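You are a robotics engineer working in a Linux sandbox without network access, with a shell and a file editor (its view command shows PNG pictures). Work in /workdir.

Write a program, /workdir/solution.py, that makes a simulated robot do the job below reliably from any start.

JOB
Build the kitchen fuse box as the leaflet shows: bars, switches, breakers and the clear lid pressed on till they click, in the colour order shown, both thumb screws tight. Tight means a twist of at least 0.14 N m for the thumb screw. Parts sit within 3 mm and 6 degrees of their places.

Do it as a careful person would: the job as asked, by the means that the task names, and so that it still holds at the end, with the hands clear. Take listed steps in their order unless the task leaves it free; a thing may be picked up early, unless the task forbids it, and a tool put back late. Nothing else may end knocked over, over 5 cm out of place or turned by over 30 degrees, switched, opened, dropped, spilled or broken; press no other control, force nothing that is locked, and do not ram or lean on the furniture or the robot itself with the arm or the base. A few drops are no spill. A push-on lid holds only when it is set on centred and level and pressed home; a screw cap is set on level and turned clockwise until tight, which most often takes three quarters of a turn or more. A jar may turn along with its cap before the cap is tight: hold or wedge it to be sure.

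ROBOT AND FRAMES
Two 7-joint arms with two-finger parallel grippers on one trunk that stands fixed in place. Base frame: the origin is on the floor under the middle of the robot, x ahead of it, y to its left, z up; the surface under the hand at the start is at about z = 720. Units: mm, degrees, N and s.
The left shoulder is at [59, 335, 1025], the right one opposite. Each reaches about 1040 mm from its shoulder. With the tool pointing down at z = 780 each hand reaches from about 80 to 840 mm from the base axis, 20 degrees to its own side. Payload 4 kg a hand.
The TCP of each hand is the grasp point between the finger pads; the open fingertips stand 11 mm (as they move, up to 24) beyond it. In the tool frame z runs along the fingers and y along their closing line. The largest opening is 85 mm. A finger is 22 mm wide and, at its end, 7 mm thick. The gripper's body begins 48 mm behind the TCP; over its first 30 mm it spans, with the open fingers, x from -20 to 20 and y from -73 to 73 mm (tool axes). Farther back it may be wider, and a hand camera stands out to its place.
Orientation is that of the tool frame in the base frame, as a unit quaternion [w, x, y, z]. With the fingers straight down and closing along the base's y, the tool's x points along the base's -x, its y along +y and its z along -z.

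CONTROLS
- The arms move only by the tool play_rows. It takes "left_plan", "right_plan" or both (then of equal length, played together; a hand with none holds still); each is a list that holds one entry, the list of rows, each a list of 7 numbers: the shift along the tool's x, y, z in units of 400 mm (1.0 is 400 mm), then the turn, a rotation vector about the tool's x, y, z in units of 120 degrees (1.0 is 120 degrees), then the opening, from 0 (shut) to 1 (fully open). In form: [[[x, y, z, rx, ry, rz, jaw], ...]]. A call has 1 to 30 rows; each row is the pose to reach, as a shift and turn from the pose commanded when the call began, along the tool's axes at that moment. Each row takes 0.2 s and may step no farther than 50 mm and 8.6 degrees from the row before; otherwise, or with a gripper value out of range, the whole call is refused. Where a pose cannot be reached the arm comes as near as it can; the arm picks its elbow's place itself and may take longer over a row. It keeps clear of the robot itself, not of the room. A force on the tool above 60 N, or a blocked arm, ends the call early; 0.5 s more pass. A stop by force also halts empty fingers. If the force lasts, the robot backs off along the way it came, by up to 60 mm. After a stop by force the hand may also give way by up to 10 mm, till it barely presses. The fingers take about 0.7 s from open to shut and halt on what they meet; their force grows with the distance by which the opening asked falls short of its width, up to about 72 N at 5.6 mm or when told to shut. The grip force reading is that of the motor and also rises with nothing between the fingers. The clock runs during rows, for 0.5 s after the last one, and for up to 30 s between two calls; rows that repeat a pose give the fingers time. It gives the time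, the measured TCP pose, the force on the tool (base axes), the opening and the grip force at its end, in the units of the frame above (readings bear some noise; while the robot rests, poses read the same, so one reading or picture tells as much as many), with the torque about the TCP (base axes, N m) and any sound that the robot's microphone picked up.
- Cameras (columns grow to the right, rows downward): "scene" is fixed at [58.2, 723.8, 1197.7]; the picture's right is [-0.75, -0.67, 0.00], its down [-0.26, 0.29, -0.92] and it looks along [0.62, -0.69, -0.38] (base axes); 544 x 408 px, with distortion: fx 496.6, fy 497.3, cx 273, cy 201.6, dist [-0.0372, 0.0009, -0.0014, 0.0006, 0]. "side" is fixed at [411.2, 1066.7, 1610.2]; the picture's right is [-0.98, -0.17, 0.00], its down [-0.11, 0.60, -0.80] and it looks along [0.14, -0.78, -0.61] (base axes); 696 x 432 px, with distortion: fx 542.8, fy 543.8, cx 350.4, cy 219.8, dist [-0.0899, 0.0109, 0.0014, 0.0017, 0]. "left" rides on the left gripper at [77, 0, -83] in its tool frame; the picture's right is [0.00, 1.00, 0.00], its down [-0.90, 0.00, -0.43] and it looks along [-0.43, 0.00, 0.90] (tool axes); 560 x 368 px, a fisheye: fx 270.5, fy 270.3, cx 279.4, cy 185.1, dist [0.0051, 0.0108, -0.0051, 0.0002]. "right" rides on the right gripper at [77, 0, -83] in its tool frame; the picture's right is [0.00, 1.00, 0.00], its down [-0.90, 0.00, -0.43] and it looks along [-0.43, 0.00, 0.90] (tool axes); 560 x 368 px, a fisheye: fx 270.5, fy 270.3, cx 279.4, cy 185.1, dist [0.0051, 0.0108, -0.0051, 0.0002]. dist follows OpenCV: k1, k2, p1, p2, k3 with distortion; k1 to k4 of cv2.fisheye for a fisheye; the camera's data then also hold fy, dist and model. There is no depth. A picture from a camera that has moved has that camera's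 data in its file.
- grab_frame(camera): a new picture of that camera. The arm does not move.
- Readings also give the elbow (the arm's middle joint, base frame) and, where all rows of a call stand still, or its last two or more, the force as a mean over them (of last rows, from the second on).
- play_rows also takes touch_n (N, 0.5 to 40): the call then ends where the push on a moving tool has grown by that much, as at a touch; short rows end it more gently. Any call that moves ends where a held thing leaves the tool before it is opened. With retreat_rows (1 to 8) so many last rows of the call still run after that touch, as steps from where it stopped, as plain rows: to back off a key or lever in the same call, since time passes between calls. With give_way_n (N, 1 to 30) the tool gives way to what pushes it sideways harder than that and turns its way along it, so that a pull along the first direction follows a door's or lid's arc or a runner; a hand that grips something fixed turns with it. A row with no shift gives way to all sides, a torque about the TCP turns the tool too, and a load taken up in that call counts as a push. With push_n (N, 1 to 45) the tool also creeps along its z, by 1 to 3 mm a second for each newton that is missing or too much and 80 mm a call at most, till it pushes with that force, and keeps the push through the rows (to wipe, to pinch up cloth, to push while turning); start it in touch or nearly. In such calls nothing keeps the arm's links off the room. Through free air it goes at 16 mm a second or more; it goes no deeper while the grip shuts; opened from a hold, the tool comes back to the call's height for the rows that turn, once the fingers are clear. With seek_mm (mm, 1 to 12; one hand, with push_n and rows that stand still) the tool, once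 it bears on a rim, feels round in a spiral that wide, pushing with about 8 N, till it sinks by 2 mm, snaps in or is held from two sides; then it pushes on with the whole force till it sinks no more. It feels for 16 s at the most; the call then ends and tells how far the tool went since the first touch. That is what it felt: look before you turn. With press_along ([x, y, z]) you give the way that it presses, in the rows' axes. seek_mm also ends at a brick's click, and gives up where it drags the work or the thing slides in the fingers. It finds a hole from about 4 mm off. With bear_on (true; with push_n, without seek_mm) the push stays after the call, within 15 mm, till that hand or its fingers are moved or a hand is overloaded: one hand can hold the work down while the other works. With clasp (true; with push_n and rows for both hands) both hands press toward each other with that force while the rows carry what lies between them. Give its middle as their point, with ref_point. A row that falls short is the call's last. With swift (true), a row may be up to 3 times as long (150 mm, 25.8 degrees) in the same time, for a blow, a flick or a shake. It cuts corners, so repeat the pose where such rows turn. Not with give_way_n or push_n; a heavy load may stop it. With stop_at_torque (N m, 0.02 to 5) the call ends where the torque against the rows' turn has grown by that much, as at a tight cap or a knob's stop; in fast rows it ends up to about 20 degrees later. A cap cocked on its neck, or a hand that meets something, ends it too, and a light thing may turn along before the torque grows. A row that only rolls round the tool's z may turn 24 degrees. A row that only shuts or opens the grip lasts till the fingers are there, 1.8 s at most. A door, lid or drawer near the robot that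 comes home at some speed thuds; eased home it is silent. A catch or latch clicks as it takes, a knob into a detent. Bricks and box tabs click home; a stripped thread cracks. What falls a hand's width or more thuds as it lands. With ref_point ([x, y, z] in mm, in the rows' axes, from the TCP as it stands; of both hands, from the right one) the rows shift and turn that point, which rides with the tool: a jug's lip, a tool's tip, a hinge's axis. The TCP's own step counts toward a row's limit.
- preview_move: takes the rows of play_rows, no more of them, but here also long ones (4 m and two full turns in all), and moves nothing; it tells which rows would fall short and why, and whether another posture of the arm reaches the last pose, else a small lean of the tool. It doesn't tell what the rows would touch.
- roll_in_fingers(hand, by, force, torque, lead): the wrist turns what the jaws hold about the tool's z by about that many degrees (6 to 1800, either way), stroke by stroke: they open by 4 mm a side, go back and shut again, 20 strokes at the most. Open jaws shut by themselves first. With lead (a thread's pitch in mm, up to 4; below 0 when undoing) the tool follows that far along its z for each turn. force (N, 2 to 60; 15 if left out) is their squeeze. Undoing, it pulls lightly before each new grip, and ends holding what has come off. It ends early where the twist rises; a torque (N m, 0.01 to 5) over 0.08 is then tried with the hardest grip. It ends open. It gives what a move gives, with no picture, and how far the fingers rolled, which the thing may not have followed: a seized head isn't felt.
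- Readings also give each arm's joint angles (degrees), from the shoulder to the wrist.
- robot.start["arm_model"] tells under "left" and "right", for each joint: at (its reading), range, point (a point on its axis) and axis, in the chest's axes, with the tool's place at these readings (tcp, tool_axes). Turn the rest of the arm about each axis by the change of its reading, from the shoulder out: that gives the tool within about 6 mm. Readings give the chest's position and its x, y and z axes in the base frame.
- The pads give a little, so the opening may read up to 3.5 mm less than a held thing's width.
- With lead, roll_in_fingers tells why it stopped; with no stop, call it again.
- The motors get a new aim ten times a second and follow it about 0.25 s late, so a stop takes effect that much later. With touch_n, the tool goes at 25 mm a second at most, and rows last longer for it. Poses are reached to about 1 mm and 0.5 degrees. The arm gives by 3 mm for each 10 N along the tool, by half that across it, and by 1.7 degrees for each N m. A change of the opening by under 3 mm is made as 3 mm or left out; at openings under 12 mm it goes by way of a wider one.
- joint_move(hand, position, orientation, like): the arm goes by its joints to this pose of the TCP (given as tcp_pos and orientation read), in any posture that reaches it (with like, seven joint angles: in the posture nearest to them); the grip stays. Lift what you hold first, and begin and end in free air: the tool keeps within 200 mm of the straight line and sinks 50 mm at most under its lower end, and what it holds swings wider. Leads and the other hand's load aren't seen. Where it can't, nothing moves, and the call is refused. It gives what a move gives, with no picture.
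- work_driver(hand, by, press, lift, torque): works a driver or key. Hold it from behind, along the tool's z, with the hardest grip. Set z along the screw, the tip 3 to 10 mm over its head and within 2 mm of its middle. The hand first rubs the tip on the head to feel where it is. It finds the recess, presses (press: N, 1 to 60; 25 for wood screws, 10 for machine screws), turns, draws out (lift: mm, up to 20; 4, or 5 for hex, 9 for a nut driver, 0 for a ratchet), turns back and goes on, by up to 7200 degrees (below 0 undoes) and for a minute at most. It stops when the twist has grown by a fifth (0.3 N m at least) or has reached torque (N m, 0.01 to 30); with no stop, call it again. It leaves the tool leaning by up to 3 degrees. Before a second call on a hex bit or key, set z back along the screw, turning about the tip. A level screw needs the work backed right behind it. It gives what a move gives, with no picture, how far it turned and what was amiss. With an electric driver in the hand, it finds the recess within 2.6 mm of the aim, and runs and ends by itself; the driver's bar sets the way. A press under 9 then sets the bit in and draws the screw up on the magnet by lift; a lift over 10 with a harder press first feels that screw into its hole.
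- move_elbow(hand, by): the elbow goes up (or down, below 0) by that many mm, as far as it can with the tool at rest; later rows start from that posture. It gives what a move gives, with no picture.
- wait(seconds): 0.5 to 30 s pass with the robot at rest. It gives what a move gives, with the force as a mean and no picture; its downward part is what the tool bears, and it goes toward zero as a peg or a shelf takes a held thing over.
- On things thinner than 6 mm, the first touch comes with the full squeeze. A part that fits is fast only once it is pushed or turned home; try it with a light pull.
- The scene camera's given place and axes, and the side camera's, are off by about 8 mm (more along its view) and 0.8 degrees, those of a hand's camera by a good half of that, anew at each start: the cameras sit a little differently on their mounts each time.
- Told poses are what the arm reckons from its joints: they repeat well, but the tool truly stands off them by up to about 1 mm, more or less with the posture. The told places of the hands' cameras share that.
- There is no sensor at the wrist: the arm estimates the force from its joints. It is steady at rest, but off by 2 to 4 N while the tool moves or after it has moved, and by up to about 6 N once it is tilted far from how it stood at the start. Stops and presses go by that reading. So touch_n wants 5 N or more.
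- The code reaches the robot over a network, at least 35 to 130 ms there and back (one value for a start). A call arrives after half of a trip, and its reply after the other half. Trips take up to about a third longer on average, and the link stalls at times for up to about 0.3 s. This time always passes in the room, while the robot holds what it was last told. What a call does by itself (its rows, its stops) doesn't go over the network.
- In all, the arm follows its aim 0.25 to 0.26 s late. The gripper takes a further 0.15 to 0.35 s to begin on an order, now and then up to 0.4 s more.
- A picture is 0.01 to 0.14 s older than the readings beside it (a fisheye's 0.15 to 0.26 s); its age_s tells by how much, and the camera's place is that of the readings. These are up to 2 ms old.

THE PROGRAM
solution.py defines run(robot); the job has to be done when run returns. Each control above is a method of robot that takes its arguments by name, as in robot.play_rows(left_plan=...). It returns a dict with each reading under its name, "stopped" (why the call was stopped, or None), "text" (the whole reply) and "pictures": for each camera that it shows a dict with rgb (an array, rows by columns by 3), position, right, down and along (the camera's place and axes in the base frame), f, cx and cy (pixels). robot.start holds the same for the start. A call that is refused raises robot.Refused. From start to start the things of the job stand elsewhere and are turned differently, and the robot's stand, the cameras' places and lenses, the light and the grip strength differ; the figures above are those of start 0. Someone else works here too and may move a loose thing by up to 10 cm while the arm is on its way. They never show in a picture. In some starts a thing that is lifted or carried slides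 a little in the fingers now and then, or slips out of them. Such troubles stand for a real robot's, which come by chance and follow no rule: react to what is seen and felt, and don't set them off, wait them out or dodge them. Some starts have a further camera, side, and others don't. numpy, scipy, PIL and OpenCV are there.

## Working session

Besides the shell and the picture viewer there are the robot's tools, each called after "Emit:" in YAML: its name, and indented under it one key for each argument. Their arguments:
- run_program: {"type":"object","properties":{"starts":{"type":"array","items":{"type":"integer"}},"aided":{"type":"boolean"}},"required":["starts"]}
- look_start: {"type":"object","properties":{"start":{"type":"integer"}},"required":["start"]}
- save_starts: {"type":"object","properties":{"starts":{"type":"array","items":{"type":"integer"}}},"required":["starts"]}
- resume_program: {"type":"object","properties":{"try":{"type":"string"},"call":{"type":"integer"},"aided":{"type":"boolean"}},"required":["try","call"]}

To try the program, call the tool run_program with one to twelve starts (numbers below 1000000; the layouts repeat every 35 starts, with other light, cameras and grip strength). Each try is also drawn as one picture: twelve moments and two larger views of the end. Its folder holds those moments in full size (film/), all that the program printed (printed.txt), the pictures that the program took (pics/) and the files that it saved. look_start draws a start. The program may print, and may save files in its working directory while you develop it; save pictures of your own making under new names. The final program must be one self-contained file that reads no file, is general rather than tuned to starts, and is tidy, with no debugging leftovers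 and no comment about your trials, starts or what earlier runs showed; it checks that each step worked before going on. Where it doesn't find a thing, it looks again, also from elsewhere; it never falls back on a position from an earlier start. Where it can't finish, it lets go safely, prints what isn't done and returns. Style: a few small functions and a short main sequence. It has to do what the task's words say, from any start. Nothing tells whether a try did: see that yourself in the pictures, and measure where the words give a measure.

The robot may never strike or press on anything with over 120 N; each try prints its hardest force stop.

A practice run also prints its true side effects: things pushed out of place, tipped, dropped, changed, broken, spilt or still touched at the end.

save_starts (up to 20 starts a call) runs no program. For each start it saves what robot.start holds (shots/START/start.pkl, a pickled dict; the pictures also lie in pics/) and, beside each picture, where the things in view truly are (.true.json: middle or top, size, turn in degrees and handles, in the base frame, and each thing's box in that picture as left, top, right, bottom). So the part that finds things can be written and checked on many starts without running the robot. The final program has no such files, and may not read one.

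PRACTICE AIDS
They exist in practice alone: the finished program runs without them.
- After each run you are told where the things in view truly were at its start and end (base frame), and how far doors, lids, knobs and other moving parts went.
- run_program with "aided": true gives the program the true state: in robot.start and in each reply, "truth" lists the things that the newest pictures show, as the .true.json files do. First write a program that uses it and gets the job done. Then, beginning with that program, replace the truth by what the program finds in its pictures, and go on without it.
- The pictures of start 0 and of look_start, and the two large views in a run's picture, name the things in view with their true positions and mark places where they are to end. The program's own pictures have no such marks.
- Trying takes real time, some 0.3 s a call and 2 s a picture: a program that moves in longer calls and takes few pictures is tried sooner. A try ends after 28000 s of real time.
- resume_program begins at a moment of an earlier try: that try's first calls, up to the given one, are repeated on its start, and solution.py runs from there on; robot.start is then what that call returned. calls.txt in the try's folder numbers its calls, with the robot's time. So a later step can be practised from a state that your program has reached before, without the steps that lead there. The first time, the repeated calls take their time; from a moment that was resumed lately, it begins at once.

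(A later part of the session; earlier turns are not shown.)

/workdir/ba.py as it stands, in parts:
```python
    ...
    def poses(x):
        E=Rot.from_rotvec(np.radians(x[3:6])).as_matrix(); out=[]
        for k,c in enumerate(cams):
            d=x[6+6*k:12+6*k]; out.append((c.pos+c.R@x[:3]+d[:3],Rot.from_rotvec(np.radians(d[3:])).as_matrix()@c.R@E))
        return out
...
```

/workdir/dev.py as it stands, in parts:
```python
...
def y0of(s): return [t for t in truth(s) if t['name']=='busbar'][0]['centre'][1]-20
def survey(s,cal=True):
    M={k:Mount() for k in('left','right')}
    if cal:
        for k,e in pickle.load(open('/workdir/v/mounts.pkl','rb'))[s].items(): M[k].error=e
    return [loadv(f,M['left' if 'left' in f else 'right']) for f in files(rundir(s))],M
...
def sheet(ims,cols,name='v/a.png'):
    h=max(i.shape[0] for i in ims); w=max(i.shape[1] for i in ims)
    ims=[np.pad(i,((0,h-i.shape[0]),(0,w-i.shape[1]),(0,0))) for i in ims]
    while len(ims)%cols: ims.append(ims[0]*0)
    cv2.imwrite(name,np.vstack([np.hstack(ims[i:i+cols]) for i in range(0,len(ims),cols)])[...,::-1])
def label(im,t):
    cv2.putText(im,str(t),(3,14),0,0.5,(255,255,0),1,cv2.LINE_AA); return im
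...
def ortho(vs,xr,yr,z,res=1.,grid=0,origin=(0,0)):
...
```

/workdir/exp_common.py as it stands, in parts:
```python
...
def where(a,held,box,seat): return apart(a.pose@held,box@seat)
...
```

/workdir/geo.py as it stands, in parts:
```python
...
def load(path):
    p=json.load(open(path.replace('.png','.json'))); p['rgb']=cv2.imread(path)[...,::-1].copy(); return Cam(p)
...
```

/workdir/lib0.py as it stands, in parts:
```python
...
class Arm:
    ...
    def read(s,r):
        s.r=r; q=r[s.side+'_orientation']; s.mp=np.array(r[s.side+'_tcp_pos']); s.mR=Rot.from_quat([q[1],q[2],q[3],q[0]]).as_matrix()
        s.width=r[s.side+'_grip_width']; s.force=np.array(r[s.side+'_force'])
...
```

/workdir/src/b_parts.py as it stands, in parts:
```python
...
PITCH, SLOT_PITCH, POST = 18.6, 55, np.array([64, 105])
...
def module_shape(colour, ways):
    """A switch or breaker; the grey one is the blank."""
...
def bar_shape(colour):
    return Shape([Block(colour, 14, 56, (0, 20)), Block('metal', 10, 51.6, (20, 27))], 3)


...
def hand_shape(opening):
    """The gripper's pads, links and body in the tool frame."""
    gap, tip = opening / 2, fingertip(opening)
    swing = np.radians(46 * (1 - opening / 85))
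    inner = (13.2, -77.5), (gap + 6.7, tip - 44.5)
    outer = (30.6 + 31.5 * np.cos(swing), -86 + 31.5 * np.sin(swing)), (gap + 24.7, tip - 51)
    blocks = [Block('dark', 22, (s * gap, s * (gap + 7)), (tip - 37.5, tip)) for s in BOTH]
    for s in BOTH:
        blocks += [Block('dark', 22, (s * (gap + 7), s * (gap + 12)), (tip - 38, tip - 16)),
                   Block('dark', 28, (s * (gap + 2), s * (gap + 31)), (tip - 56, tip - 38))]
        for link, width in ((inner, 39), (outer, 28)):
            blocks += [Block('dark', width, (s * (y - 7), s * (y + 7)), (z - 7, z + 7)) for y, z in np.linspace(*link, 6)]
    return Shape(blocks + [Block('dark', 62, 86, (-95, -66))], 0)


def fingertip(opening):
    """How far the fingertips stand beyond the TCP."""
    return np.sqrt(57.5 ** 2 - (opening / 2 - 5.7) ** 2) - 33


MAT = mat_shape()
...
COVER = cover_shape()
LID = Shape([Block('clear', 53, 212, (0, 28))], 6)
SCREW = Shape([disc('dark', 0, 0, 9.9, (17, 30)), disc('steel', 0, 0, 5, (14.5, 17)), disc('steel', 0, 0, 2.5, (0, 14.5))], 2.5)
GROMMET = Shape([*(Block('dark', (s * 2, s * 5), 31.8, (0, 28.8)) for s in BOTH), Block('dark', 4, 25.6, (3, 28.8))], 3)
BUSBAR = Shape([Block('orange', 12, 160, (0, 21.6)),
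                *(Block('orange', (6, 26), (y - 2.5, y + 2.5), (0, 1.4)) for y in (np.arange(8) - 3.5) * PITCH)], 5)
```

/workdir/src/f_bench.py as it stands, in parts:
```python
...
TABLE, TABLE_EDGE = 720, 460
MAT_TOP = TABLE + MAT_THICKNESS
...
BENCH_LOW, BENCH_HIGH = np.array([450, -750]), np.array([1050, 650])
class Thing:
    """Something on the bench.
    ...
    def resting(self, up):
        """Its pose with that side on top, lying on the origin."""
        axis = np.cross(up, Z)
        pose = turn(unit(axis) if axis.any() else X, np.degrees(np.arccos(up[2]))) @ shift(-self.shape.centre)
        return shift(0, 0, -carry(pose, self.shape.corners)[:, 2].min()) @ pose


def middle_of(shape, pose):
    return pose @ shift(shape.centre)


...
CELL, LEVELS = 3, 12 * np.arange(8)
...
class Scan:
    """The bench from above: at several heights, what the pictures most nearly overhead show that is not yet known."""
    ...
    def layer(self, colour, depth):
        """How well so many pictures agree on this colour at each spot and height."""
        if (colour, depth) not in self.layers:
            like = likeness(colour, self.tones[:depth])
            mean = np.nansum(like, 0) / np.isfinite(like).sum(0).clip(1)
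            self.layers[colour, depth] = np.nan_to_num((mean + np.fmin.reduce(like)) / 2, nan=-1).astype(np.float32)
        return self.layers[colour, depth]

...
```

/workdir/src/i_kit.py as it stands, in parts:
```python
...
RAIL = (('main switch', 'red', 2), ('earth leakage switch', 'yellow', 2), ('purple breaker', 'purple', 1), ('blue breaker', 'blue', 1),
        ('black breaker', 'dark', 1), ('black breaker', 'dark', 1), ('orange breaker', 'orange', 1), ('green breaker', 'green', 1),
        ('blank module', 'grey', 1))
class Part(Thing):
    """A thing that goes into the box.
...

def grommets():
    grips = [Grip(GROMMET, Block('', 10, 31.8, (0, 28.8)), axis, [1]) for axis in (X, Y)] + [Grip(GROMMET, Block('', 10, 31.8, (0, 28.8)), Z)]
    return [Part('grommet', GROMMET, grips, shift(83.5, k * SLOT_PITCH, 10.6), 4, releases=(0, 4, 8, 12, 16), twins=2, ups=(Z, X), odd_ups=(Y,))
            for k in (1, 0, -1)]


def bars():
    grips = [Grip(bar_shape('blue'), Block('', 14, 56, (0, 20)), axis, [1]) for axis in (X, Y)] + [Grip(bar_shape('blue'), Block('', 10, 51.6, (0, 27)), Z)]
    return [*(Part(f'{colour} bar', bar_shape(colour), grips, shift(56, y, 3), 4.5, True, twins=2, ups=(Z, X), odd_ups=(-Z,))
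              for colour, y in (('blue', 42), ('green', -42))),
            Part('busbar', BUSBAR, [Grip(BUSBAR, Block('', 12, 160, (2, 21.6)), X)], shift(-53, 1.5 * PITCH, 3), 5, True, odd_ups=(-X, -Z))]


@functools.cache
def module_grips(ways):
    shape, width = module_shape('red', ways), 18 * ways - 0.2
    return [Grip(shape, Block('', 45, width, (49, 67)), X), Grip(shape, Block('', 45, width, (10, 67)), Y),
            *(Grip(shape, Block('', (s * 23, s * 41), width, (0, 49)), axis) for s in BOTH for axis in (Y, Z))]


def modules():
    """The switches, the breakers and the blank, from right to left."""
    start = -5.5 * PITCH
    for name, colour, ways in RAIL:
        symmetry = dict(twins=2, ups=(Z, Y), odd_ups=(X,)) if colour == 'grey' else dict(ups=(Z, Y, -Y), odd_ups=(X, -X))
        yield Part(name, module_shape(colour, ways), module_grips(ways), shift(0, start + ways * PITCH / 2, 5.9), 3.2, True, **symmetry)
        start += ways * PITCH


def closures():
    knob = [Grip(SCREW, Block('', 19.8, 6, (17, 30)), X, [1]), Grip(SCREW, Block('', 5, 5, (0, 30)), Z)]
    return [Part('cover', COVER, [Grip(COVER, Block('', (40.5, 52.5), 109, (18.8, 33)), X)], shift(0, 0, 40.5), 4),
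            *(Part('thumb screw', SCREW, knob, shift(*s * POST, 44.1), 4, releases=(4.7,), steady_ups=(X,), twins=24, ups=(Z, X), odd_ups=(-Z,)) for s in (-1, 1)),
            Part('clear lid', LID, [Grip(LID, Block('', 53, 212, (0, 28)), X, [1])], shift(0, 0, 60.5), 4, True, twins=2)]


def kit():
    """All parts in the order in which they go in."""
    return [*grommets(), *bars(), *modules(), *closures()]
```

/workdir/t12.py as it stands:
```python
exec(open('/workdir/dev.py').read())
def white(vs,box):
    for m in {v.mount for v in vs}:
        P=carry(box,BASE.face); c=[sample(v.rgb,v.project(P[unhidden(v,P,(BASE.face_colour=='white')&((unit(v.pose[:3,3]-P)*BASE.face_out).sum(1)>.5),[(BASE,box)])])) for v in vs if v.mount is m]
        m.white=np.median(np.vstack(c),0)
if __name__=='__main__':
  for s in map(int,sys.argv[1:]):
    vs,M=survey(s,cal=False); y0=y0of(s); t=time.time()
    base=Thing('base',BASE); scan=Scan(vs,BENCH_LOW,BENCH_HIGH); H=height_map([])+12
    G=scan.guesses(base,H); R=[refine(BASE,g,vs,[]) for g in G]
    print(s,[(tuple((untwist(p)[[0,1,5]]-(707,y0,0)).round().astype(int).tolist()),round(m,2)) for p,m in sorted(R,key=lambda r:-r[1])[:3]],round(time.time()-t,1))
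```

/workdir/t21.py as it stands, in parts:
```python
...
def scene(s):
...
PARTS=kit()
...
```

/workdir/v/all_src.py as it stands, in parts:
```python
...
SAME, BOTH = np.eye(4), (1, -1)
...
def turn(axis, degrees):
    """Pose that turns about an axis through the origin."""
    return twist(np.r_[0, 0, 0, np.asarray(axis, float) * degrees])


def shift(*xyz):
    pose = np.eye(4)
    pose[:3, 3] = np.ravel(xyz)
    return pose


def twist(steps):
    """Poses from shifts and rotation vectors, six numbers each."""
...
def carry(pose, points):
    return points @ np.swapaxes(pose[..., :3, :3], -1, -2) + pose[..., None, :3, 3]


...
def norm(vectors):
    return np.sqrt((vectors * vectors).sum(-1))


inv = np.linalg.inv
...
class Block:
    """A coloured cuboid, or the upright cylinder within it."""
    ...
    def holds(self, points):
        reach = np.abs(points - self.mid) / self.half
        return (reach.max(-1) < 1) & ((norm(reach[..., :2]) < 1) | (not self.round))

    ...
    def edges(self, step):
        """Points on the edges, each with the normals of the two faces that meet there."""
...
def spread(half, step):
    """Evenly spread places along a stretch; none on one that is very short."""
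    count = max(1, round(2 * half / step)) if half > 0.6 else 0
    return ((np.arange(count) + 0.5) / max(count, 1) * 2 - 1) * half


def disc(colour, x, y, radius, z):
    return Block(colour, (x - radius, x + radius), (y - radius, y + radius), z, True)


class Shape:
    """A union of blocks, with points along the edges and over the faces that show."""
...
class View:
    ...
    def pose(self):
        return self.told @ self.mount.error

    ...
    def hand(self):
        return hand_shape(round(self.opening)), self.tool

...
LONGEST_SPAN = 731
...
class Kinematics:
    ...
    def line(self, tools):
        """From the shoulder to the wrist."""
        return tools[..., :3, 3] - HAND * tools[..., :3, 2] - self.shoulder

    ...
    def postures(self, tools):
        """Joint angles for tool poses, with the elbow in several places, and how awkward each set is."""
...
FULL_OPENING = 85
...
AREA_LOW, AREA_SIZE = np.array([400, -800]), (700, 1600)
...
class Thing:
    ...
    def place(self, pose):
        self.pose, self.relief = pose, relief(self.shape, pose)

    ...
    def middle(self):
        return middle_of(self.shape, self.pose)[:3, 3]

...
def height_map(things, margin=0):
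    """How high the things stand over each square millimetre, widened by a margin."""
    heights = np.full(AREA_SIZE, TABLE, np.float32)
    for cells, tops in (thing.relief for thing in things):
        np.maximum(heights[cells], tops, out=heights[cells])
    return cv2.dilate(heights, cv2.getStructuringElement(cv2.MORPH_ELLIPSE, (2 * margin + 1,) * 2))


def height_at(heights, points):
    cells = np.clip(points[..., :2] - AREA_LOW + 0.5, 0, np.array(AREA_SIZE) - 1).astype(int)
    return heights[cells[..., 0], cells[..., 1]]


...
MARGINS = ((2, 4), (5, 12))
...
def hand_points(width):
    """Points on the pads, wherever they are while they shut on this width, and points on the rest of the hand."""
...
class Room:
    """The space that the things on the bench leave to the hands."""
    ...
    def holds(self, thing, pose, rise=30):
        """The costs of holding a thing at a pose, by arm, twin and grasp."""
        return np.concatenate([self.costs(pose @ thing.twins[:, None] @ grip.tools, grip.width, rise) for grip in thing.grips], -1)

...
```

```bash
cd /workdir; cat v/p1.txt v/p2.txt | tail -0; cat > t22.py <<'E'
exec(open('/workdir/t21.py').read().split("if __name__")[0])
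def state(s,idx):
    box,arms,fixed=scene(s)
    for p in PARTS[:idx]: p.place(box@p.seat)
    p=PARTS[idx]; return box,arms,fixed,p,[q for q in fixed+PARTS if q is not p and q.pose is not None]
def why(room,p,pose,rise=30):
    for g in p.grips:
        flat=(pose@p.twins[:,None]@g.tools).reshape(-1,4,4); ln=np.degrees(np.arccos(-flat[:,2,2].clip(-1,1))); flat=flat[ln<61]; ln=ln[ln<61]
        if not len(flat): continue
        sp=np.array([np.maximum(norm(a.kinematics.line(flat))+4,norm(a.kinematics.line(flat)+rise*Z)) for a in room.arms]).min(0)
        cl=[(lambda P:(P[...,2]-height_at(room.maps[m],P)).min(1))(carry(flat,pts)) for pts,(m,_) in zip(hand_points(g.width),MARGINS)]
        ok=(cl[0]>1.4)&(cl[1]>3.5); r=sp<731
        print('  w',round(g.width),'n',len(flat),'reach',r.sum(),'pads',(cl[0]>1.4).sum(),'pads&reach',((cl[0]>1.4)&r).sum(),'clear',ok.sum(),'both',(ok&r).sum(),'min span of clear',sp[ok].min().round() if ok.any() else None)
def top(things,p,half=130):
    H=height_map(things); im=cv2.applyColorMap(np.uint8(((H-720)*2.5).clip(0,255)),cv2.COLORMAP_JET); m=height_map([p])>720.5; im[m]=255
    c=(p.middle[:2]-AREA_LOW).astype(int); im=np.pad(im,((half,half),(half,half),(0,0)))[c[0]:c[0]+2*half,c[1]:c[1]+2*half][::-1,::-1]
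    return np.ascontiguousarray(im[...,::-1])
if __name__=='__main__':
  ims=[]
  for a in sys.argv[1:]:
    s,idx=map(int,a.split(':')); box,arms,fixed,p,others=state(s,idx); room=Room(arms,others)
    print(s,p.name,p.middle.round(),'axes up',p.pose[2,:3],'z axis',p.pose[:3,2],[a.kinematics.shoulder.round() for a in arms]); why(room,p,p.pose)
    if 'cover' in p.name: print(' seat'); why(room,p,box@p.seat,50)
    ims.append(label(top(others,p),a))
  sheet(ims,5)
E
python3 t22.py 5:15 22:15 0:4 9:4 18:4 20:4 22:4 20:3 26:3 12:7 3:17 4:17 11:16 18:17 20:16 21:17 23:17 27:17 28:16 30:17; tail -n +12 v/p1.txt; tail -n +10 v/p2.txt
```

```text
5 cover [707. 193. 749.] axes up [ 0. -0.  1.] z axis [-0.  0.  1.] [array([  60.,  330., 1025.]), array([  60., -330., 1025.])]
  w 12 n 292 reach 204 pads 292 pads&reach 204 clear 276 both 198 min span of clear 698.0
 seat
  w 12 n 292 reach 124 pads 292 pads&reach 124 clear 232 both 66 min span of clear 704.0
22 cover [786. 357. 747.] axes up [ 0.03 -0.06  1.  ] z axis [0.05 0.04 1.  ] [array([  60.,  330., 1025.]), array([  60., -330., 1025.])]
  w 12 n 276 reach 130 pads 276 pads&reach 130 clear 269 both 123 min span of clear 431.0
 seat
  w 12 n 292 reach 108 pads 292 pads&reach 108 clear 232 both 48 min span of clear 712.0
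0 green bar [ 829. -308.  729.] axes up [-0.87  0.1   0.49] z axis [0.87 0.12 0.49] [array([  60.,  330., 1025.]), array([  60., -330., 1025.])]
  w 14 n 214 reach 0 pads 0 pads&reach 0 clear 0 both 0 min span of clear None
  w 56 n 1456 reach 628 pads 94 pads&reach 28 clear 56 both 0 min span of clear 783.0
  w 27 n 1704 reach 1476 pads 0 pads&reach 0 clear 0 both 0 min span of clear None
9 green bar [ 585. -369.  729.] axes up [ 0.95 -0.03  0.31] z axis [-0.02  0.95  0.31] [array([  60.,  330., 1025.]), array([  60., -330., 1025.])]
  w 56 n 1272 reach 1272 pads 0 pads&reach 0 clear 0 both 0 min span of clear None
  w 27 n 1704 reach 1428 pads 0 pads&reach 0 clear 0 both 0 min span of clear None
18 green bar [ 681. -469.  725.] axes up [ 1.    0.01 -0.09] z axis [-0.02 -1.   -0.09] [array([  60.,  330., 1025.]), array([  60., -330., 1025.])]
  w 56 n 1256 reach 1124 pads 0 pads&reach 0 clear 0 both 0 min span of clear None
  w 27 n 1952 reach 1168 pads 0 pads&reach 0 clear 0 both 0 min span of clear None
20 green bar [ 523. -373.  739.] axes up [ 1.   -0.01  0.06] z axis [-0.76  0.65  0.06] [array([  60.,  330., 1025.]), array([  60., -330., 1025.])]
  w 56 n 1256 reach 1256 pads 228 pads&reach 228 clear 58 both 58 min span of clear 425.0
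  w 27 n 1952 reach 1952 pads 76 pads&reach 76 clear 60 both 60 min span of clear 410.0
22 green bar [ 666. -284.  739.] axes up [ 1.   -0.    0.05] z axis [-0.3   0.95  0.05] [array([  60.,  330., 1025.]), array([  60., -330., 1025.])]
  w 56 n 1256 reach 1256 pads 282 pads&reach 282 clear 0 both 0 min span of clear None
  w 27 n 1952 reach 1264 pads 112 pads&reach 112 clear 0 both 0 min span of clear None
20 blue bar [ 547. -192.  738.] axes up [ 1.   -0.    0.03] z axis [0.96 0.29 0.03] [array([  60.,  330., 1025.]), array([  60., -330., 1025.])]
  w 56 n 1256 reach 1022 pads 256 pads&reach 232 clear 85 both 85 min span of clear 405.0
  w 27 n 1952 reach 1952 pads 112 pads&reach 112 clear 112 both 112 min span of clear 502.0
26 blue bar [ 615. -253.  739.] axes up [1.   0.01 0.03] z axis [-0.12  0.99  0.03] [array([  60.,  330., 1025.]), array([  60., -330., 1025.])]
  w 56 n 1256 reach 1256 pads 148 pads&reach 148 clear 0 both 0 min span of clear None
  w 27 n 1952 reach 1400 pads 4 pads&reach 4 clear 0 both 0 min span of clear None
12 earth leakage switch [ 842. -448.  744.] axes up [-0.09 -0.98 -0.16] z axis [ 0.86  0.49 -0.16] [array([  60.,  330., 1025.]), array([  60., -330., 1025.])]
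  w 45 n 156 reach 0 pads 100 pads&reach 0 clear 90 both 0 min span of clear 811.0
  w 49 n 164 reach 0 pads 110 pads&reach 0 clear 101 both 0 min span of clear 817.0
  w 49 n 206 reach 108 pads 0 pads&reach 0 clear 0 both 0 min span of clear None
3 thumb screw [ 836. -110.  730.] axes up [ 1.   -0.07 -0.05] z axis [-0.78  0.63 -0.05] [array([  60.,  330., 1025.]), array([  60., -330., 1025.])]
  w 20 n 8038 reach 2736 pads 326 pads&reach 52 clear 45 both 0 min span of clear 810.0
  w 30 n 17152 reach 6432 pads 3576 pads&reach 832 clear 276 both 0 min span of clear 898.0
4 thumb screw [821.  45. 730.] axes up [ 1.   -0.01 -0.04] z axis [ 0.39 -0.92 -0.04] [array([  60.,  330., 1025.]), array([  60., -330., 1025.])]
  w 20 n 7746 reach 3170 pads 0 pads&reach 0 clear 0 both 0 min span of clear None
  w 30 n 19296 reach 6432 pads 192 pads&reach 0 clear 8 both 0 min span of clear 953.0
11 thumb screw [821. -84. 730.] axes up [ 0.91 -0.41 -0.04] z axis [ 0.17  0.99 -0.04] [array([  60.,  330., 1025.]), array([  60., -330., 1025.])]
  w 20 n 8032 reach 3050 pads 0 pads&reach 0 clear 0 both 0 min span of clear None
  w 30 n 17152 reach 6432 pads 2744 pads&reach 488 clear 576 both 0 min span of clear 786.0
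18 thumb screw [ 820. -121.  730.] axes up [ 0.97  0.24 -0.03] z axis [-0.13  0.99 -0.03] [array([  60.,  330., 1025.]), array([  60., -330., 1025.])]
  w 20 n 7892 reach 3102 pads 0 pads&reach 0 clear 0 both 0 min span of clear None
  w 30 n 19296 reach 8576 pads 2456 pads&reach 520 clear 420 both 0 min span of clear 803.0
20 thumb screw [823.  73. 729.] axes up [ 1.    0.05 -0.01] z axis [-0.02 -1.   -0.01] [array([  60.,  330., 1025.]), array([  60., -330., 1025.])]
  w 20 n 7898 reach 2874 pads 0 pads&reach 0 clear 0 both 0 min span of clear None
  w 30 n 17152 reach 6432 pads 4736 pads&reach 696 clear 1044 both 0 min span of clear 750.0
21 thumb screw [829. -15. 729.] axes up [ 0.9  -0.44 -0.  ] z axis [ 0.48  0.88 -0.  ] [array([  60.,  330., 1025.]), array([  60., -330., 1025.])]
  w 20 n 7752 reach 2700 pads 354 pads&reach 60 clear 13 both 0 min span of clear 891.0
  w 30 n 17152 reach 4288 pads 2696 pads&reach 272 clear 388 both 0 min span of clear 880.0
23 thumb screw [ 825. -210.  730.] axes up [ 0.96 -0.28 -0.03] z axis [-0.92  0.39 -0.03] [array([  60.,  330., 1025.]), array([  60., -330., 1025.])]
  w 20 n 7744 reach 2838 pads 54 pads&reach 2 clear 25 both 0 min span of clear 735.0
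  w 30 n 17152 reach 6880 pads 0 pads&reach 0 clear 0 both 0 min span of clear None
27 thumb screw [831. -52. 730.] axes up [ 0.99 -0.12 -0.04] z axis [-1.   -0.08 -0.04] [array([  60.,  330., 1025.]), array([  60., -330., 1025.])]
  w 20 n 8032 reach 3022 pads 380 pads&reach 60 clear 135 both 0 min span of clear 780.0
  w 30 n 17152 reach 0 pads 0 pads&reach 0 clear 0 both 0 min span of clear None
28 thumb screw [ 822. -157.  729.] axes up [1.   0.04 0.02] z axis [-0.05  1.    0.02] [array([  60.,  330., 1025.]), array([  60., -330., 1025.])]
  w 20 n 7898 reach 2568 pads 0 pads&reach 0 clear 0 both 0 min span of clear None
  w 30 n 17152 reach 6432 pads 4456 pads&reach 1504 clear 1488 both 0 min span of clear 773.0
30 thumb screw [827.  28. 730.] axes up [ 1.    0.08 -0.05] z axis [-0.16 -0.99 -0.05] [array([  60.,  330., 1025.]), array([  60., -330., 1025.])]
  w 20 n 8038 reach 2854 pads 12 pads&reach 0 clear 0 both 0 min span of clear None
  w 30 n 17152 reach 6432 pads 4280 pads&reach 728 clear 1736 both 0 min span of clear 780.0
```

View /workdir/v/a.png

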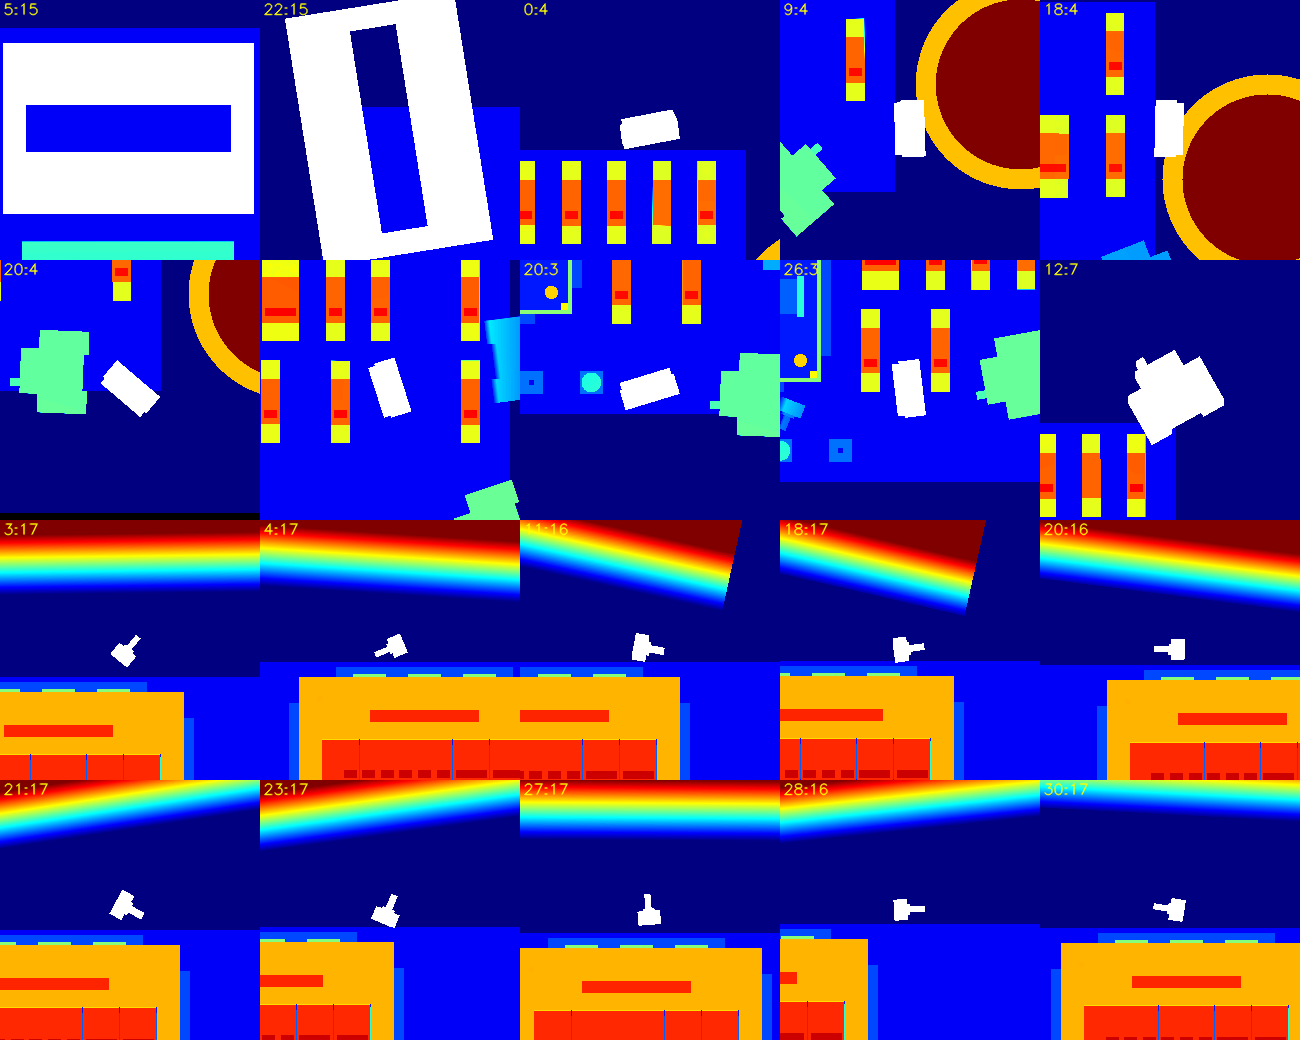

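```bash
cd /workdir; cat > t23.py <<'E'
exec(open('/workdir/t22.py').read().split("if __name__=='__main__':\n  ims")[0])
ims=[]
for s in (9,18,20,12):
    vs,M=survey(s); y0=y0of(s); box,poses=pickle.load(open(f'v/det{s}.pkl','rb'))
    im=ortho(vs,(450,900),(y0-680,y0-280),735,res=1.2); c=poses[-1][:2,3]; cv2.circle(im,(int((y0-280-c[1])/1.2),int((900-c[0])/1.2)),int(105/1.2),(255,0,255),1); ims.append(label(im,s))
    v=[v for v in vs if 'right' in v.name]; v=min(v,key=lambda v:norm(v.pose[:2,3]-(600,y0-450))); ims.append(v.rgb.astype(np.uint8)[:,130:470].copy())
sheet(ims,4)
box,arms,fixed,p,others=state(5,15); room=Room(arms,others)
a=room.holds(p,p.pose); b=room.holds(p,box@p.seat,50); print(np.isfinite(a).sum((1,2)),np.isfinite(b).sum((1,2)))
T=box@p.seat@p.grips[0].tools; k=arms[0].kinematics; sp=norm(k.line(T)); i=np.argsort(sp)[:30]
for j in i:
    cl=[(lambda P:(P[...,2]-height_at(room.maps[m],P)).min().round(1))(carry(T[j],pts)) for pts,(m,_) in zip(hand_points(12.),MARGINS)]
    print(sp[j].round(),lean(T[j]),T[j][:3,3].round(),cl,k.postures(T[j])[1].min().round(1),k.postures(T[j])[0][0].round())
E
python3 t23.py; tail -n +12 v/p1.txt; tail -n +10 v/p2.txt
```

```text
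[197   1] [ 0 66]
701.0 60 [754. -27. 817.] [np.float64(7.7), np.float64(-2.3)] 0.0 [  7.  79.   0.  35. -65.  72. 109.]
701.0 60 [754. -27. 817.] [np.float64(7.7), np.float64(-2.3)] 0.0 [  7.  79.   0.  35. -65.  72. -71.]
703.0 60 [754. -39. 817.] [np.float64(7.6), np.float64(-2.3)] 0.0 [  8.  80.   0.  35. -65.  71. -72.]
703.0 60 [754. -39. 817.] [np.float64(7.6), np.float64(-2.3)] 0.0 [  8.  80.   0.  35. -65.  71. 108.]
705.0 60 [754. -51. 819.] [np.float64(9.7), np.float64(-0.3)] 0.0 [  9.  80.   0.  34. -65.  71. 107.]
705.0 60 [754. -51. 819.] [np.float64(9.7), np.float64(-0.3)] 0.0 [  9.  80.   0.  34. -65.  71. -73.]
705.0 60 [754. -51. 817.] [np.float64(7.7), np.float64(-2.3)] 0.0 [  9.  80.   0.  34. -65.  71. -73.]
705.0 60 [754. -51. 817.] [np.float64(7.7), np.float64(-2.3)] 0.0 [  9.  80.   0.  34. -65.  71. 107.]
707.0 60 [754. -63. 817.] [np.float64(7.7), np.float64(-2.3)] 0.0 [ 10.  81.   0.  32. -65.  70. 106.]
708.0 45 [754. -30. 820.] [np.float64(7.5), np.float64(0.8)] 0.0 [ 12.  75.   0.  32. -48.  70. -86.]
708.0 45 [754. -30. 820.] [np.float64(7.5), np.float64(0.8)] 0.0 [ 12.  75.   0.  32. -48.  70.  94.]
709.0 60 [754. -75. 817.] [np.float64(7.6), np.float64(-2.3)] 0.0 [ 11.  81.   0.  31. -65.  70. 105.]
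709.0 75 [754. -36. 813.] [np.float64(8.5), np.float64(-7.9)] 0.0 [  6.  87.   0.  31. -79.  78. 117.]
709.0 75 [754. -36. 813.] [np.float64(8.5), np.float64(-7.9)] 0.0 [  6.  87.   0.  31. -79.  78. -63.]
710.0 75 [754. -48. 815.] [np.float64(10.6), np.float64(-5.9)] 0.0 [  7.  88.   0.  30. -80.  77. 116.]
710.0 75 [754. -48. 813.] [np.float64(8.5), np.float64(-7.9)] 0.0 [  7.  88.   0.  30. -80.  77. 116.]
711.0 45 [754. -43. 820.] [np.float64(7.4), np.float64(0.8)] 0.0 [ 13.  76.   0.  30. -47.  70.  93.]
711.0 45 [754. -43. 820.] [np.float64(7.4), np.float64(0.8)] 0.0 [ 13.  76.   0.  30. -47.  70. -87.]
711.0 60 [754. -87. 819.] [np.float64(9.7), np.float64(-25.5)] 0.0 [ 12.  81.   0.  30. -65.  69. -77.]
711.0 60 [754. -87. 819.] [np.float64(9.7), np.float64(-0.3)] 0.0 [ 12.  81.   0.  30. -65.  69. 103.]
711.0 60 [754. -87. 817.] [np.float64(7.7), np.float64(-2.3)] 0.0 [ 12.  82.   0.  30. -65.  69. 103.]
712.0 75 [754. -60. 815.] [np.float64(10.7), np.float64(-5.9)] 0.0 [  8.  88.   0.  30. -80.  77. 115.]
712.0 75 [754. -60. 813.] [np.float64(8.6), np.float64(-7.9)] 0.0 [  8.  88.   0.  29. -80.  77. 115.]
713.0 45 [754. -55. 820.] [np.float64(7.5), np.float64(0.8)] 0.0 [ 13.  77.   0.  28. -47.  70. -88.]
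713.0 45 [754. -55. 820.] [np.float64(7.5), np.float64(0.8)] 0.0 [ 13.  77.   0.  28. -47.  70.  92.]
714.0 60 [754. -99. 817.] [np.float64(7.7), np.float64(-2.3)] 0.0 [ 13.  82.   0.  28. -65.  69. 102.]
715.0 75 [754. -85. 815.] [np.float64(10.6), np.float64(-5.9)] 0.0 [  9.  89.   0.  27. -80.  75. 114.]
716.0 45 [754. -67. 820.] [np.float64(7.4), np.float64(0.8)] 0.0 [ 14.  78.   0.  27. -47.  70.  90.]
716.0 45 [754. -67. 820.] [np.float64(7.4), np.float64(0.8)] 0.0 [ 14.  78.   0.  27. -47.  70. -90.]
717.0 60 [ 754. -111.  817.] [np.float64(7.6), np.float64(-2.3)] 0.0 [ 14.  83.   0.  26. -64.  69. 101.]
```

View /workdir/v/a.png

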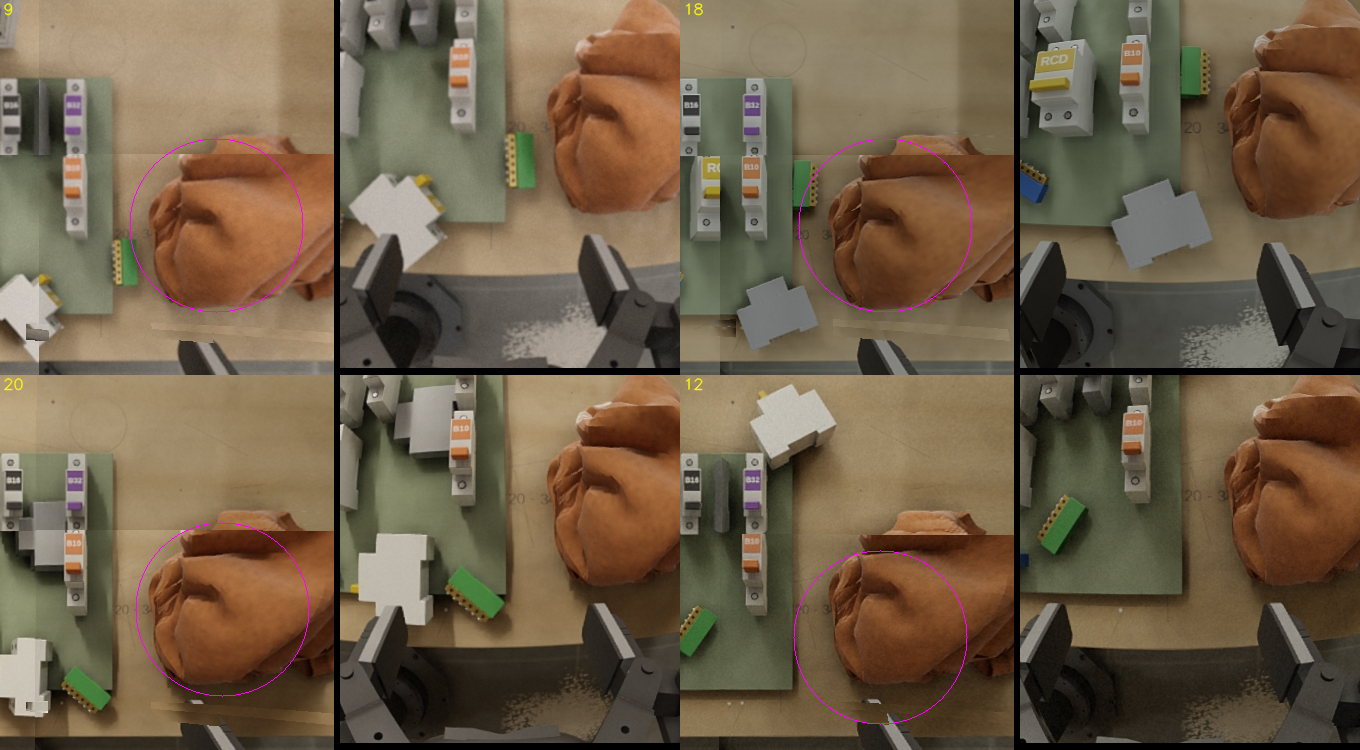

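```bash
cd /workdir; pkill -f t21.py; cat > src/h_plan.py <<'E'


# ---------------------------------------------------------------- choosing grasps

PLAY = 7
HOP_COST = 3.5
MARGINS = ((2, 4), (5, 12))
WRIST = [disc('', 0, 0, 43, (-150, -95)), disc('', 0, 0, 48, (-250, -150)), Block('', (45, 104), 46, (-125, -68))]
Grip = collections.namedtuple('Grip', 'tools costs width')
Hop = collections.namedtuple('Hop', 'arm start grasp width target cost')


def skin(blocks, step, sides=1):
    """Points over the faces of blocks, or with two sides only along their edges."""
    points = []
    for block in blocks:
        grid = np.array(list(itertools.product(*(np.linspace(-1, 1, int(2 * half / step) + 2) for half in block.half))))
        grid = grid[(np.abs(grid) == 1).sum(1) >= sides]
        if block.round:
            grid[:, :2] /= norm(grid[:, :2]).clip(1)[:, None]
        points.append(block.mid + grid * block.half)
    return np.vstack(points).astype(np.float32)


@functools.cache
def hand_points(width):
    """Points on the fingers, wherever they are while they shut on this width, and points on the rest of the hand."""
    opening, tip = min(width + PLAY, FULL_OPENING), fingertip(width)
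    pads, blocks = [Block('', 22, (s * width / 2, s * (opening / 2 + 7)), (tip - 37.5, tip)) for s in BOTH], hand_shape(opening).blocks
    rest, kept = np.r_[skin(blocks[4:], 15), skin(WRIST, 25)], []
    rest = rest[np.argsort(-norm(rest * (2, 1, 1) + 150 * Z))]
    while len(rest):
        kept.append(rest[0])
        rest = rest[norm(rest - rest[0]) > np.clip(-rest[0, 2] / 3, 9, 30)]
    return np.r_[skin(pads, 5.6, 2), skin(blocks[2:4], 8, 2)], np.array(kept)


def clear_of(shape, tools, width, axis=0 * X):
    """Indices of the tool poses at which the hand touches the shape at most on its faces across the axis."""
    keep = np.arange(len(tools))
    for points, (margin, _) in zip(hand_points(width), MARGINS):
        points = carry(tools[keep], points)
        for mid, half in zip(shape.mids, shape.halves + np.where(axis, -0.5, margin)):
            clear = ~(np.abs(points - mid.astype(np.float32)) < half).all(-1).any(-1)
            keep, points = keep[clear], points[clear]
    return keep


def grip_across(axis, shape, block, sides=BOTH):
    """The tool poses, in a part's frame, at which the pads take one of its blocks; one side will do for a part with twins."""
    width, a, b, tips = 2 * block.half @ axis, np.roll(axis, 1), np.roll(axis, 2), []
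    for side, angle in itertools.product(sides, range(0, 360, 15)):
        tip = shift(block.mid) @ turn(axis, angle)
        tip[:3, :3] = tip[:3, :3] @ np.array([side * a, side * axis, -b]).T
        steps = (spread(block.half @ way + 6, np.clip(block.half @ way / 3.5, 1.8, 12)) for way in (a, b))
        tips += [shift(u * a + v * b) @ tip for u, v in itertools.product(*steps)]
    face = np.array([block.mid + (u * a + v * b) * block.half for u, v in itertools.product(spread(1, 1 / 6), repeat=2)])
    local = carry(inv(tips), face)
    touched = (np.abs(local[..., 0]) < 10) & (np.abs(local[..., 2] + 18.75) < 18)
    share = (touched.mean(1) * max(1, 4 * (block.half @ a) * (block.half @ b) / 450)).clip(0, 1)
    lever = norm(touched @ face / touched.sum(1, keepdims=True).clip(1) - shape.centre)
    tools, costs = np.float32(tips @ shift(0, 0, -fingertip(width)))[share > 0.16], (4 * (1 - share) ** 2 + lever / 40)[share > 0.16]
    keep = clear_of(shape, tools, width, axis)
    return Grip(tools[keep], costs[keep], width)


class Room:
    """The space that the things on the bench leave to the hands."""

    def __init__(self, arms, things):
        self.arms = arms
        self.maps = {margin: height_map(things, margin) for margin in (0, *np.ravel(MARGINS))}

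    def costs(self, tools, width, rise=30):
        """For each arm, what speaks against each pose, come to from so far above: lean, stretch, posture and crowding."""
        flat = tools.reshape(-1, 4, 4).astype(np.float32)
        lines = np.array([arm.kinematics.line(flat) for arm in self.arms])
        spans, lean = np.maximum(norm(lines) + 4, norm(lines + rise * Z)), np.degrees(np.arccos(-flat[:, 2, 2].clip(-1, 1)))
        reached = (lean < 63) & (spans < LONGEST_SPAN) & (spans > 330)
        costs, keep = (lean / 45) ** 2 + ((spans - 695).clip(0) / 35) ** 2, np.flatnonzero(reached.any(0))
        for points, (least, ample) in zip(hand_points(width), MARGINS):
            points = carry(flat[keep], points)
            clear = (points[..., 2] - height_at(self.maps[least], points)).min(1) > 0.7 * least
            keep, points = keep[clear], points[clear]
            costs[:, keep] += (1 - (points[..., 2] - height_at(self.maps[ample], points)).min(1) / ample).clip(0, 1)
        total = np.full(costs.shape, np.inf, np.float32)
        for index, arm in enumerate(self.arms):
            own = keep[reached[index, keep]]
            total[index, own] = costs[index, own] + arm.kinematics.postures(flat[own])[1].min(1) / 2
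        return np.where(total < 40, total, np.inf).reshape(-1, *tools.shape[:-2])

    def holds(self, part, grips, pose, rise=30):
        """The costs of holding a part at a pose, by arm, twin and grasp."""
        return np.concatenate([self.costs(pose @ part.twins[:, None] @ grip.tools, grip.width, rise) for grip in grips], -1)

    def reaches(self, part):
        return np.isfinite(self.holds(part, part.grips, part.pose)).any()

    def pinches(self, part):
        """Grasps that meet a part askew: good enough to lift it out of a tight spot."""
        chance = np.random.default_rng(0)
        for grip in part.grips:
            index, width = chance.integers(len(grip.tools), size=80000), min(grip.width + 9, FULL_OPENING - PLAY)
            skews = chance.uniform(-1, 1, (len(index), 6)) * (1, 0, 1, 10, 8, 40)
            tip = shift(0, 0, fingertip(grip.width) - 5)
            tools = np.float32(chance.choice(part.twins, len(index)) @ grip.tools[index] @ tip @ twist(skews) @ inv(tip))
            costs = grip.costs[index] + norm(skews[:, 3:] / (8, 99, 20))
            totals = self.costs(part.pose @ tools, width, 10).min(0) + costs
            best = totals.argsort()[:min(np.isfinite(totals).sum(), 2000)]
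            best = best[clear_of(part.shape, tools[best], width)][:30]
            yield Grip(tools[best], costs[best], width)

    def rests(self, part):
        """Poses in which a part can be put down on free stretches of the mat."""
        heights, spots = self.maps[0], []
        free, airy = (cv2.distanceTransform(np.uint8(mask), cv2.DIST_L2, 5) for mask in (np.abs(heights - MAT_TOP) < 2, heights < MAT_TOP + 15))
        cells = np.argwhere(free[::4, ::4] > 20) * 4
        merit = np.minimum(airy[tuple(cells.T)], 90) + 2 * np.minimum(free[tuple(cells.T)], 45) - 0.2 * np.abs(cells[:, 0] - 200)
        while len(cells) and len(spots) < 6:
            spots.append(cells[merit.argmax()])
            far = norm(cells - spots[-1]) > 90
            cells, merit = cells[far], merit[far]
        poses = [shift(*(spot + AREA_LOW), MAT_TOP) @ turn(Z, yaw) @ part.resting(up)
                 for spot, yaw, up in itertools.product(spots, range(0, 360, 30), part.steady_ups)]
        return [pose for pose in poses if height_at(free, carry(pose, part.shape.edge)).min() > 4]


def cheapest_hop(room, part, grips, targets, ends, rise=30):
    """The best grasp of a part, and the target to bring it to; ends are the costs at the targets, by arm, twin and grasp."""
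    start = room.holds(part, grips, part.pose, rise) + np.concatenate([grip.costs for grip in grips])
    totals = start.min(1) + np.min(ends, (0, 2), initial=np.inf) if targets else np.array([])
    if not np.isfinite(totals).any():
        return None
    arm, grasp = np.unravel_index(totals.argmin(), totals.shape)
    target, twin = divmod(np.argmin([end[arm, :, grasp] for end in ends]), len(part.twins))
    tool, width = [(tool, grip.width) for grip in grips for tool in grip.tools][grasp]
    return Hop(room.arms[arm], part.pose @ part.twins[start[arm, :, grasp].argmin()], tool, width, targets[target] @ part.twins[twin], totals.min())


def hop_to_seat(room, part, seat):
    """The first move of the cheapest way to bring a part to its seat, with put-downs and new grasps where needed."""
    quality = np.concatenate([grip.costs for grip in part.grips])
    targets = [shift(0, 0, height) @ seat for height in part.releases]
    ends = [1.5 * room.holds(part, part.grips, target, 50) + quality * part.snaps + height / 8 for target, height in zip(targets, part.releases)]
    hop = cheapest_hop(room, part, part.grips, targets, ends)
    if (hop and hop.cost < HOP_COST + 5) or not room.reaches(part) or not (rests := room.rests(part)):
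        return hop
    stops, onward = np.array([room.holds(part, part.grips, rest) for rest in rests]), np.min(ends, (0, 2))
    for _ in range(3):
        later = stops + HOP_COST + (stops.min(2) + quality + onward).min((1, 2))[:, None, None, None]
        onward = np.minimum(onward, later.min((0, 2)))
    return cheapest_hop(room, part, part.grips, targets + rests, [*ends, *later])


def hop_aside(room, part, away_from):
    """A move that puts a part down in the open, well away from a spot, by a square grasp or else askew."""
    rests = room.rests(part)
    nearness = [4 * np.clip(1.5 - norm(middle_of(part.shape, rest)[:3, 3] - away_from) / 130, 0, 1) for rest in rests]
    grips = part.grips if room.reaches(part) else list(room.pinches(part))
    return cheapest_hop(room, part, grips, rests, [room.holds(part, grips, rest) + near for rest, near in zip(rests, nearness)], 10)
E
python3 - <<'E'
import re
s=open('/workdir/src/b_parts.py').read()
s=s.replace("""    blocks = [Block('dark', 22, (s * gap, s * (gap + 7)), (tip - 37.5, tip)) for s in BOTH]
    for s in BOTH:
        blocks += [Block('dark', 22, (s * (gap + 7), s * (gap + 12)), (tip - 38, tip - 16)),
                   Block('dark', 28, (s * (gap + 2), s * (gap + 31)), (tip - 56, tip - 38))]
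""","""    blocks = [Block('dark', 22, (s * gap, s * (gap + 7)), (tip - 37.5, tip)) for s in BOTH]
    blocks += [Block('dark', 22, (s * (gap + 7), s * (gap + 12)), (tip - 38, tip - 16)) for s in BOTH]
    for s in BOTH:
        blocks.append(Block('dark', 28, (s * (gap + 2), s * (gap + 31)), (tip - 56, tip - 38)))
""")
s=re.sub(r"CLOTH = .*\n","",s)
open('/workdir/src/b_parts.py','w').write(s)
s=open('/workdir/src/i_kit.py').read()
a=s.index('def grommets'); 
s=s[:a]+'''def grommets():
    rubber = Block('', 10, 31.8, (0, 28.8))
    grips = [grip_across(X, GROMMET, rubber, [1]), grip_across(Y, GROMMET, rubber, [1]), grip_across(Z, GROMMET, rubber)]
    return [Part('grommet', GROMMET, grips, shift(83.5, k * SLOT_PITCH, 10.6), 4, releases=(0, 4, 8, 12, 16), twins=2, ups=(Z, X), odd_ups=(Y,))
            for k in (1, 0, -1)]


def bars():
    shape, plastic = bar_shape('blue'), Block('', 14, 56, (0, 20))
    grips = [grip_across(X, shape, plastic, [1]), grip_across(Y, shape, plastic, [1]), grip_across(Z, shape, Block('', 10, 51.6, (0, 27)))]
    return [*(Part(f'{colour} bar', bar_shape(colour), grips, shift(56, y, 3), 4.5, True, twins=2, ups=(Z, X), odd_ups=(-Z,))
              for colour, y in (('blue', 42), ('green', -42))),
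            Part('busbar', BUSBAR, [grip_across(X, BUSBAR, Block('', 12, 160, (2, 21.6)))], shift(-53, 1.5 * PITCH, 3), 5, True, odd_ups=(-X, -Z))]


@functools.cache
def module_grips(ways):
    shape, width = module_shape('red', ways), 18 * ways - 0.2
    return [grip_across(X, shape, Block('', 45, width, (49, 67))), grip_across(Y, shape, Block('', 45, width, (10, 67))),
            *(grip_across(axis, shape, Block('', (s * 23, s * 41), width, (0, 49))) for s in BOTH for axis in (Y, Z))]


def modules():
    """The switches, the breakers and the blank, from right to left."""
    start = -5.5 * PITCH
    for name, colour, ways in RAIL:
        symmetry = dict(twins=2, ups=(Z, Y), odd_ups=(X,)) if colour == 'grey' else dict(ups=(Z, Y, -Y), odd_ups=(X, -X))
        yield Part(name, module_shape(colour, ways), module_grips(ways), shift(0, start + ways * PITCH / 2, 5.9), 3.2, True, **symmetry)
        start += ways * PITCH


def closures():
    knob = [grip_across(X, SCREW, Block('', 19.8, 6, (17, 30)), [1])]
    return [Part('cover', COVER, [grip_across(X, COVER, Block('', (40.5, 52.5), 109, (18.8, 33)))], shift(0, 0, 40.5), 4),
            *(Part('thumb screw', SCREW, knob, shift(*s * POST, 44.1), 4, releases=(4.7,), steady_ups=(X,), twins=24, ups=(Z, X), odd_ups=(-Z,))
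              for s in (-1, 1)),
            Part('clear lid', LID, [grip_across(X, LID, Block('', 53, 212, (0, 28)), [1])], shift(0, 0, 60.5), 4, True, twins=2)]


def kit():
    """All parts in the order in which they go in."""
    return [*grommets(), *bars(), *modules(), *closures()]
'''
open('/workdir/src/i_kit.py','w').write(s)
s=open('/workdir/src/f_bench.py').read()
s+='''

def find_heaps(scan):
    """Cuboids round the heaps of cloth."""
    mask = cv2.morphologyEx(np.uint8(scan.layer('cloth', 3)[0] > -0.3), cv2.MORPH_OPEN, np.ones((5, 5)))
    for j, i, wide, long, area in cv2.connectedComponentsWithStats(mask)[2][1:]:
        if area * CELL ** 2 > 8000:
            blocks = [Block('', long * CELL - 2 * inset, wide * CELL - 2 * inset, (0, top)) for inset, top in ((0, 70), (25, 125))]
            yield Thing('cloth', Shape(blocks, 0), shift(*scan.floor[i + long // 2, j + wide // 2, :2], TABLE))
'''
open('/workdir/src/f_bench.py','w').write(s)
E
cat > t24.py <<'E'
exec(open('/workdir/t12.py').read().split("if __name__")[0])
for s in range(35):
    if s==8: continue
    vs,M=survey(s); box,poses=pickle.load(open(f'v/det{s}.pkl','rb')); white(vs,box); y0=box[1,3]
    H=list(find_heaps(Scan(vs,[Thing('mat',MAT,box)],BENCH_LOW,BENCH_HIGH)))
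    print(s,[(carry(h.pose,np.array([h.shape.low,h.shape.high]))-(0,y0,0))[:,:2].round().ravel().tolist() for h in H],flush=True); pickle.dump([(h.shape.high,h.pose) for h in H],open(f'v/heap{s}.pkl','wb'))
E
timeout 560 python3 t24.py
```

```text
0 [[531.0, -721.0, 945.0, -445.0]]
1 [[465.0, -718.0, 735.0, -463.0]]
2 [[528.0, -701.0, 738.0, -461.0]]
3 [[530.0, -710.0, 736.0, -458.0]]
4 [[530.0, -664.0, 736.0, -460.0]]
5 [[468.0, -661.0, 738.0, -460.0]]
6 [[534.0, -715.0, 738.0, -460.0]]
7 [[532.0, -712.0, 740.0, -463.0]]
9 [[530.0, -663.0, 736.0, -459.0]]
10 [[530.0, -715.0, 904.0, -445.0]]
11 [[528.0, -706.0, 738.0, -460.0]]
12 [[495.0, -707.0, 735.0, -461.0]]
13 [[468.0, -706.0, 738.0, -463.0]]
14 [[530.0, -650.0, 736.0, -461.0]]
15 [[530.0, -710.0, 736.0, -461.0]]
16 [[531.0, -663.0, 735.0, -459.0]]
17 [[530.0, -712.0, 736.0, -460.0]]
18 [[530.0, -704.0, 736.0, -458.0]]
19 [[534.0, -652.0, 738.0, -460.0]]
20 [[464.0, -711.0, 736.0, -462.0]]
21 [[530.0, -709.0, 736.0, -460.0]]
22 [[530.0, -713.0, 736.0, -458.0]]
23 [[530.0, -662.0, 736.0, -461.0]]
24 [[530.0, -704.0, 736.0, -461.0]]
25 [[530.0, -710.0, 736.0, -461.0]]
26 [[528.0, -706.0, 738.0, -463.0]]
27 [[532.0, -657.0, 734.0, -462.0]]
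28 [[528.0, -714.0, 792.0, -447.0]]
29 [[530.0, -711.0, 736.0, -462.0]]
30 [[464.0, -711.0, 736.0, -462.0]]
31 [[530.0, -661.0, 736.0, -460.0]]
32 [[530.0, -711.0, 736.0, -462.0]]
33 [[530.0, -712.0, 736.0, -460.0]]
34 [[530.0, -710.0, 736.0, -461.0]]
```

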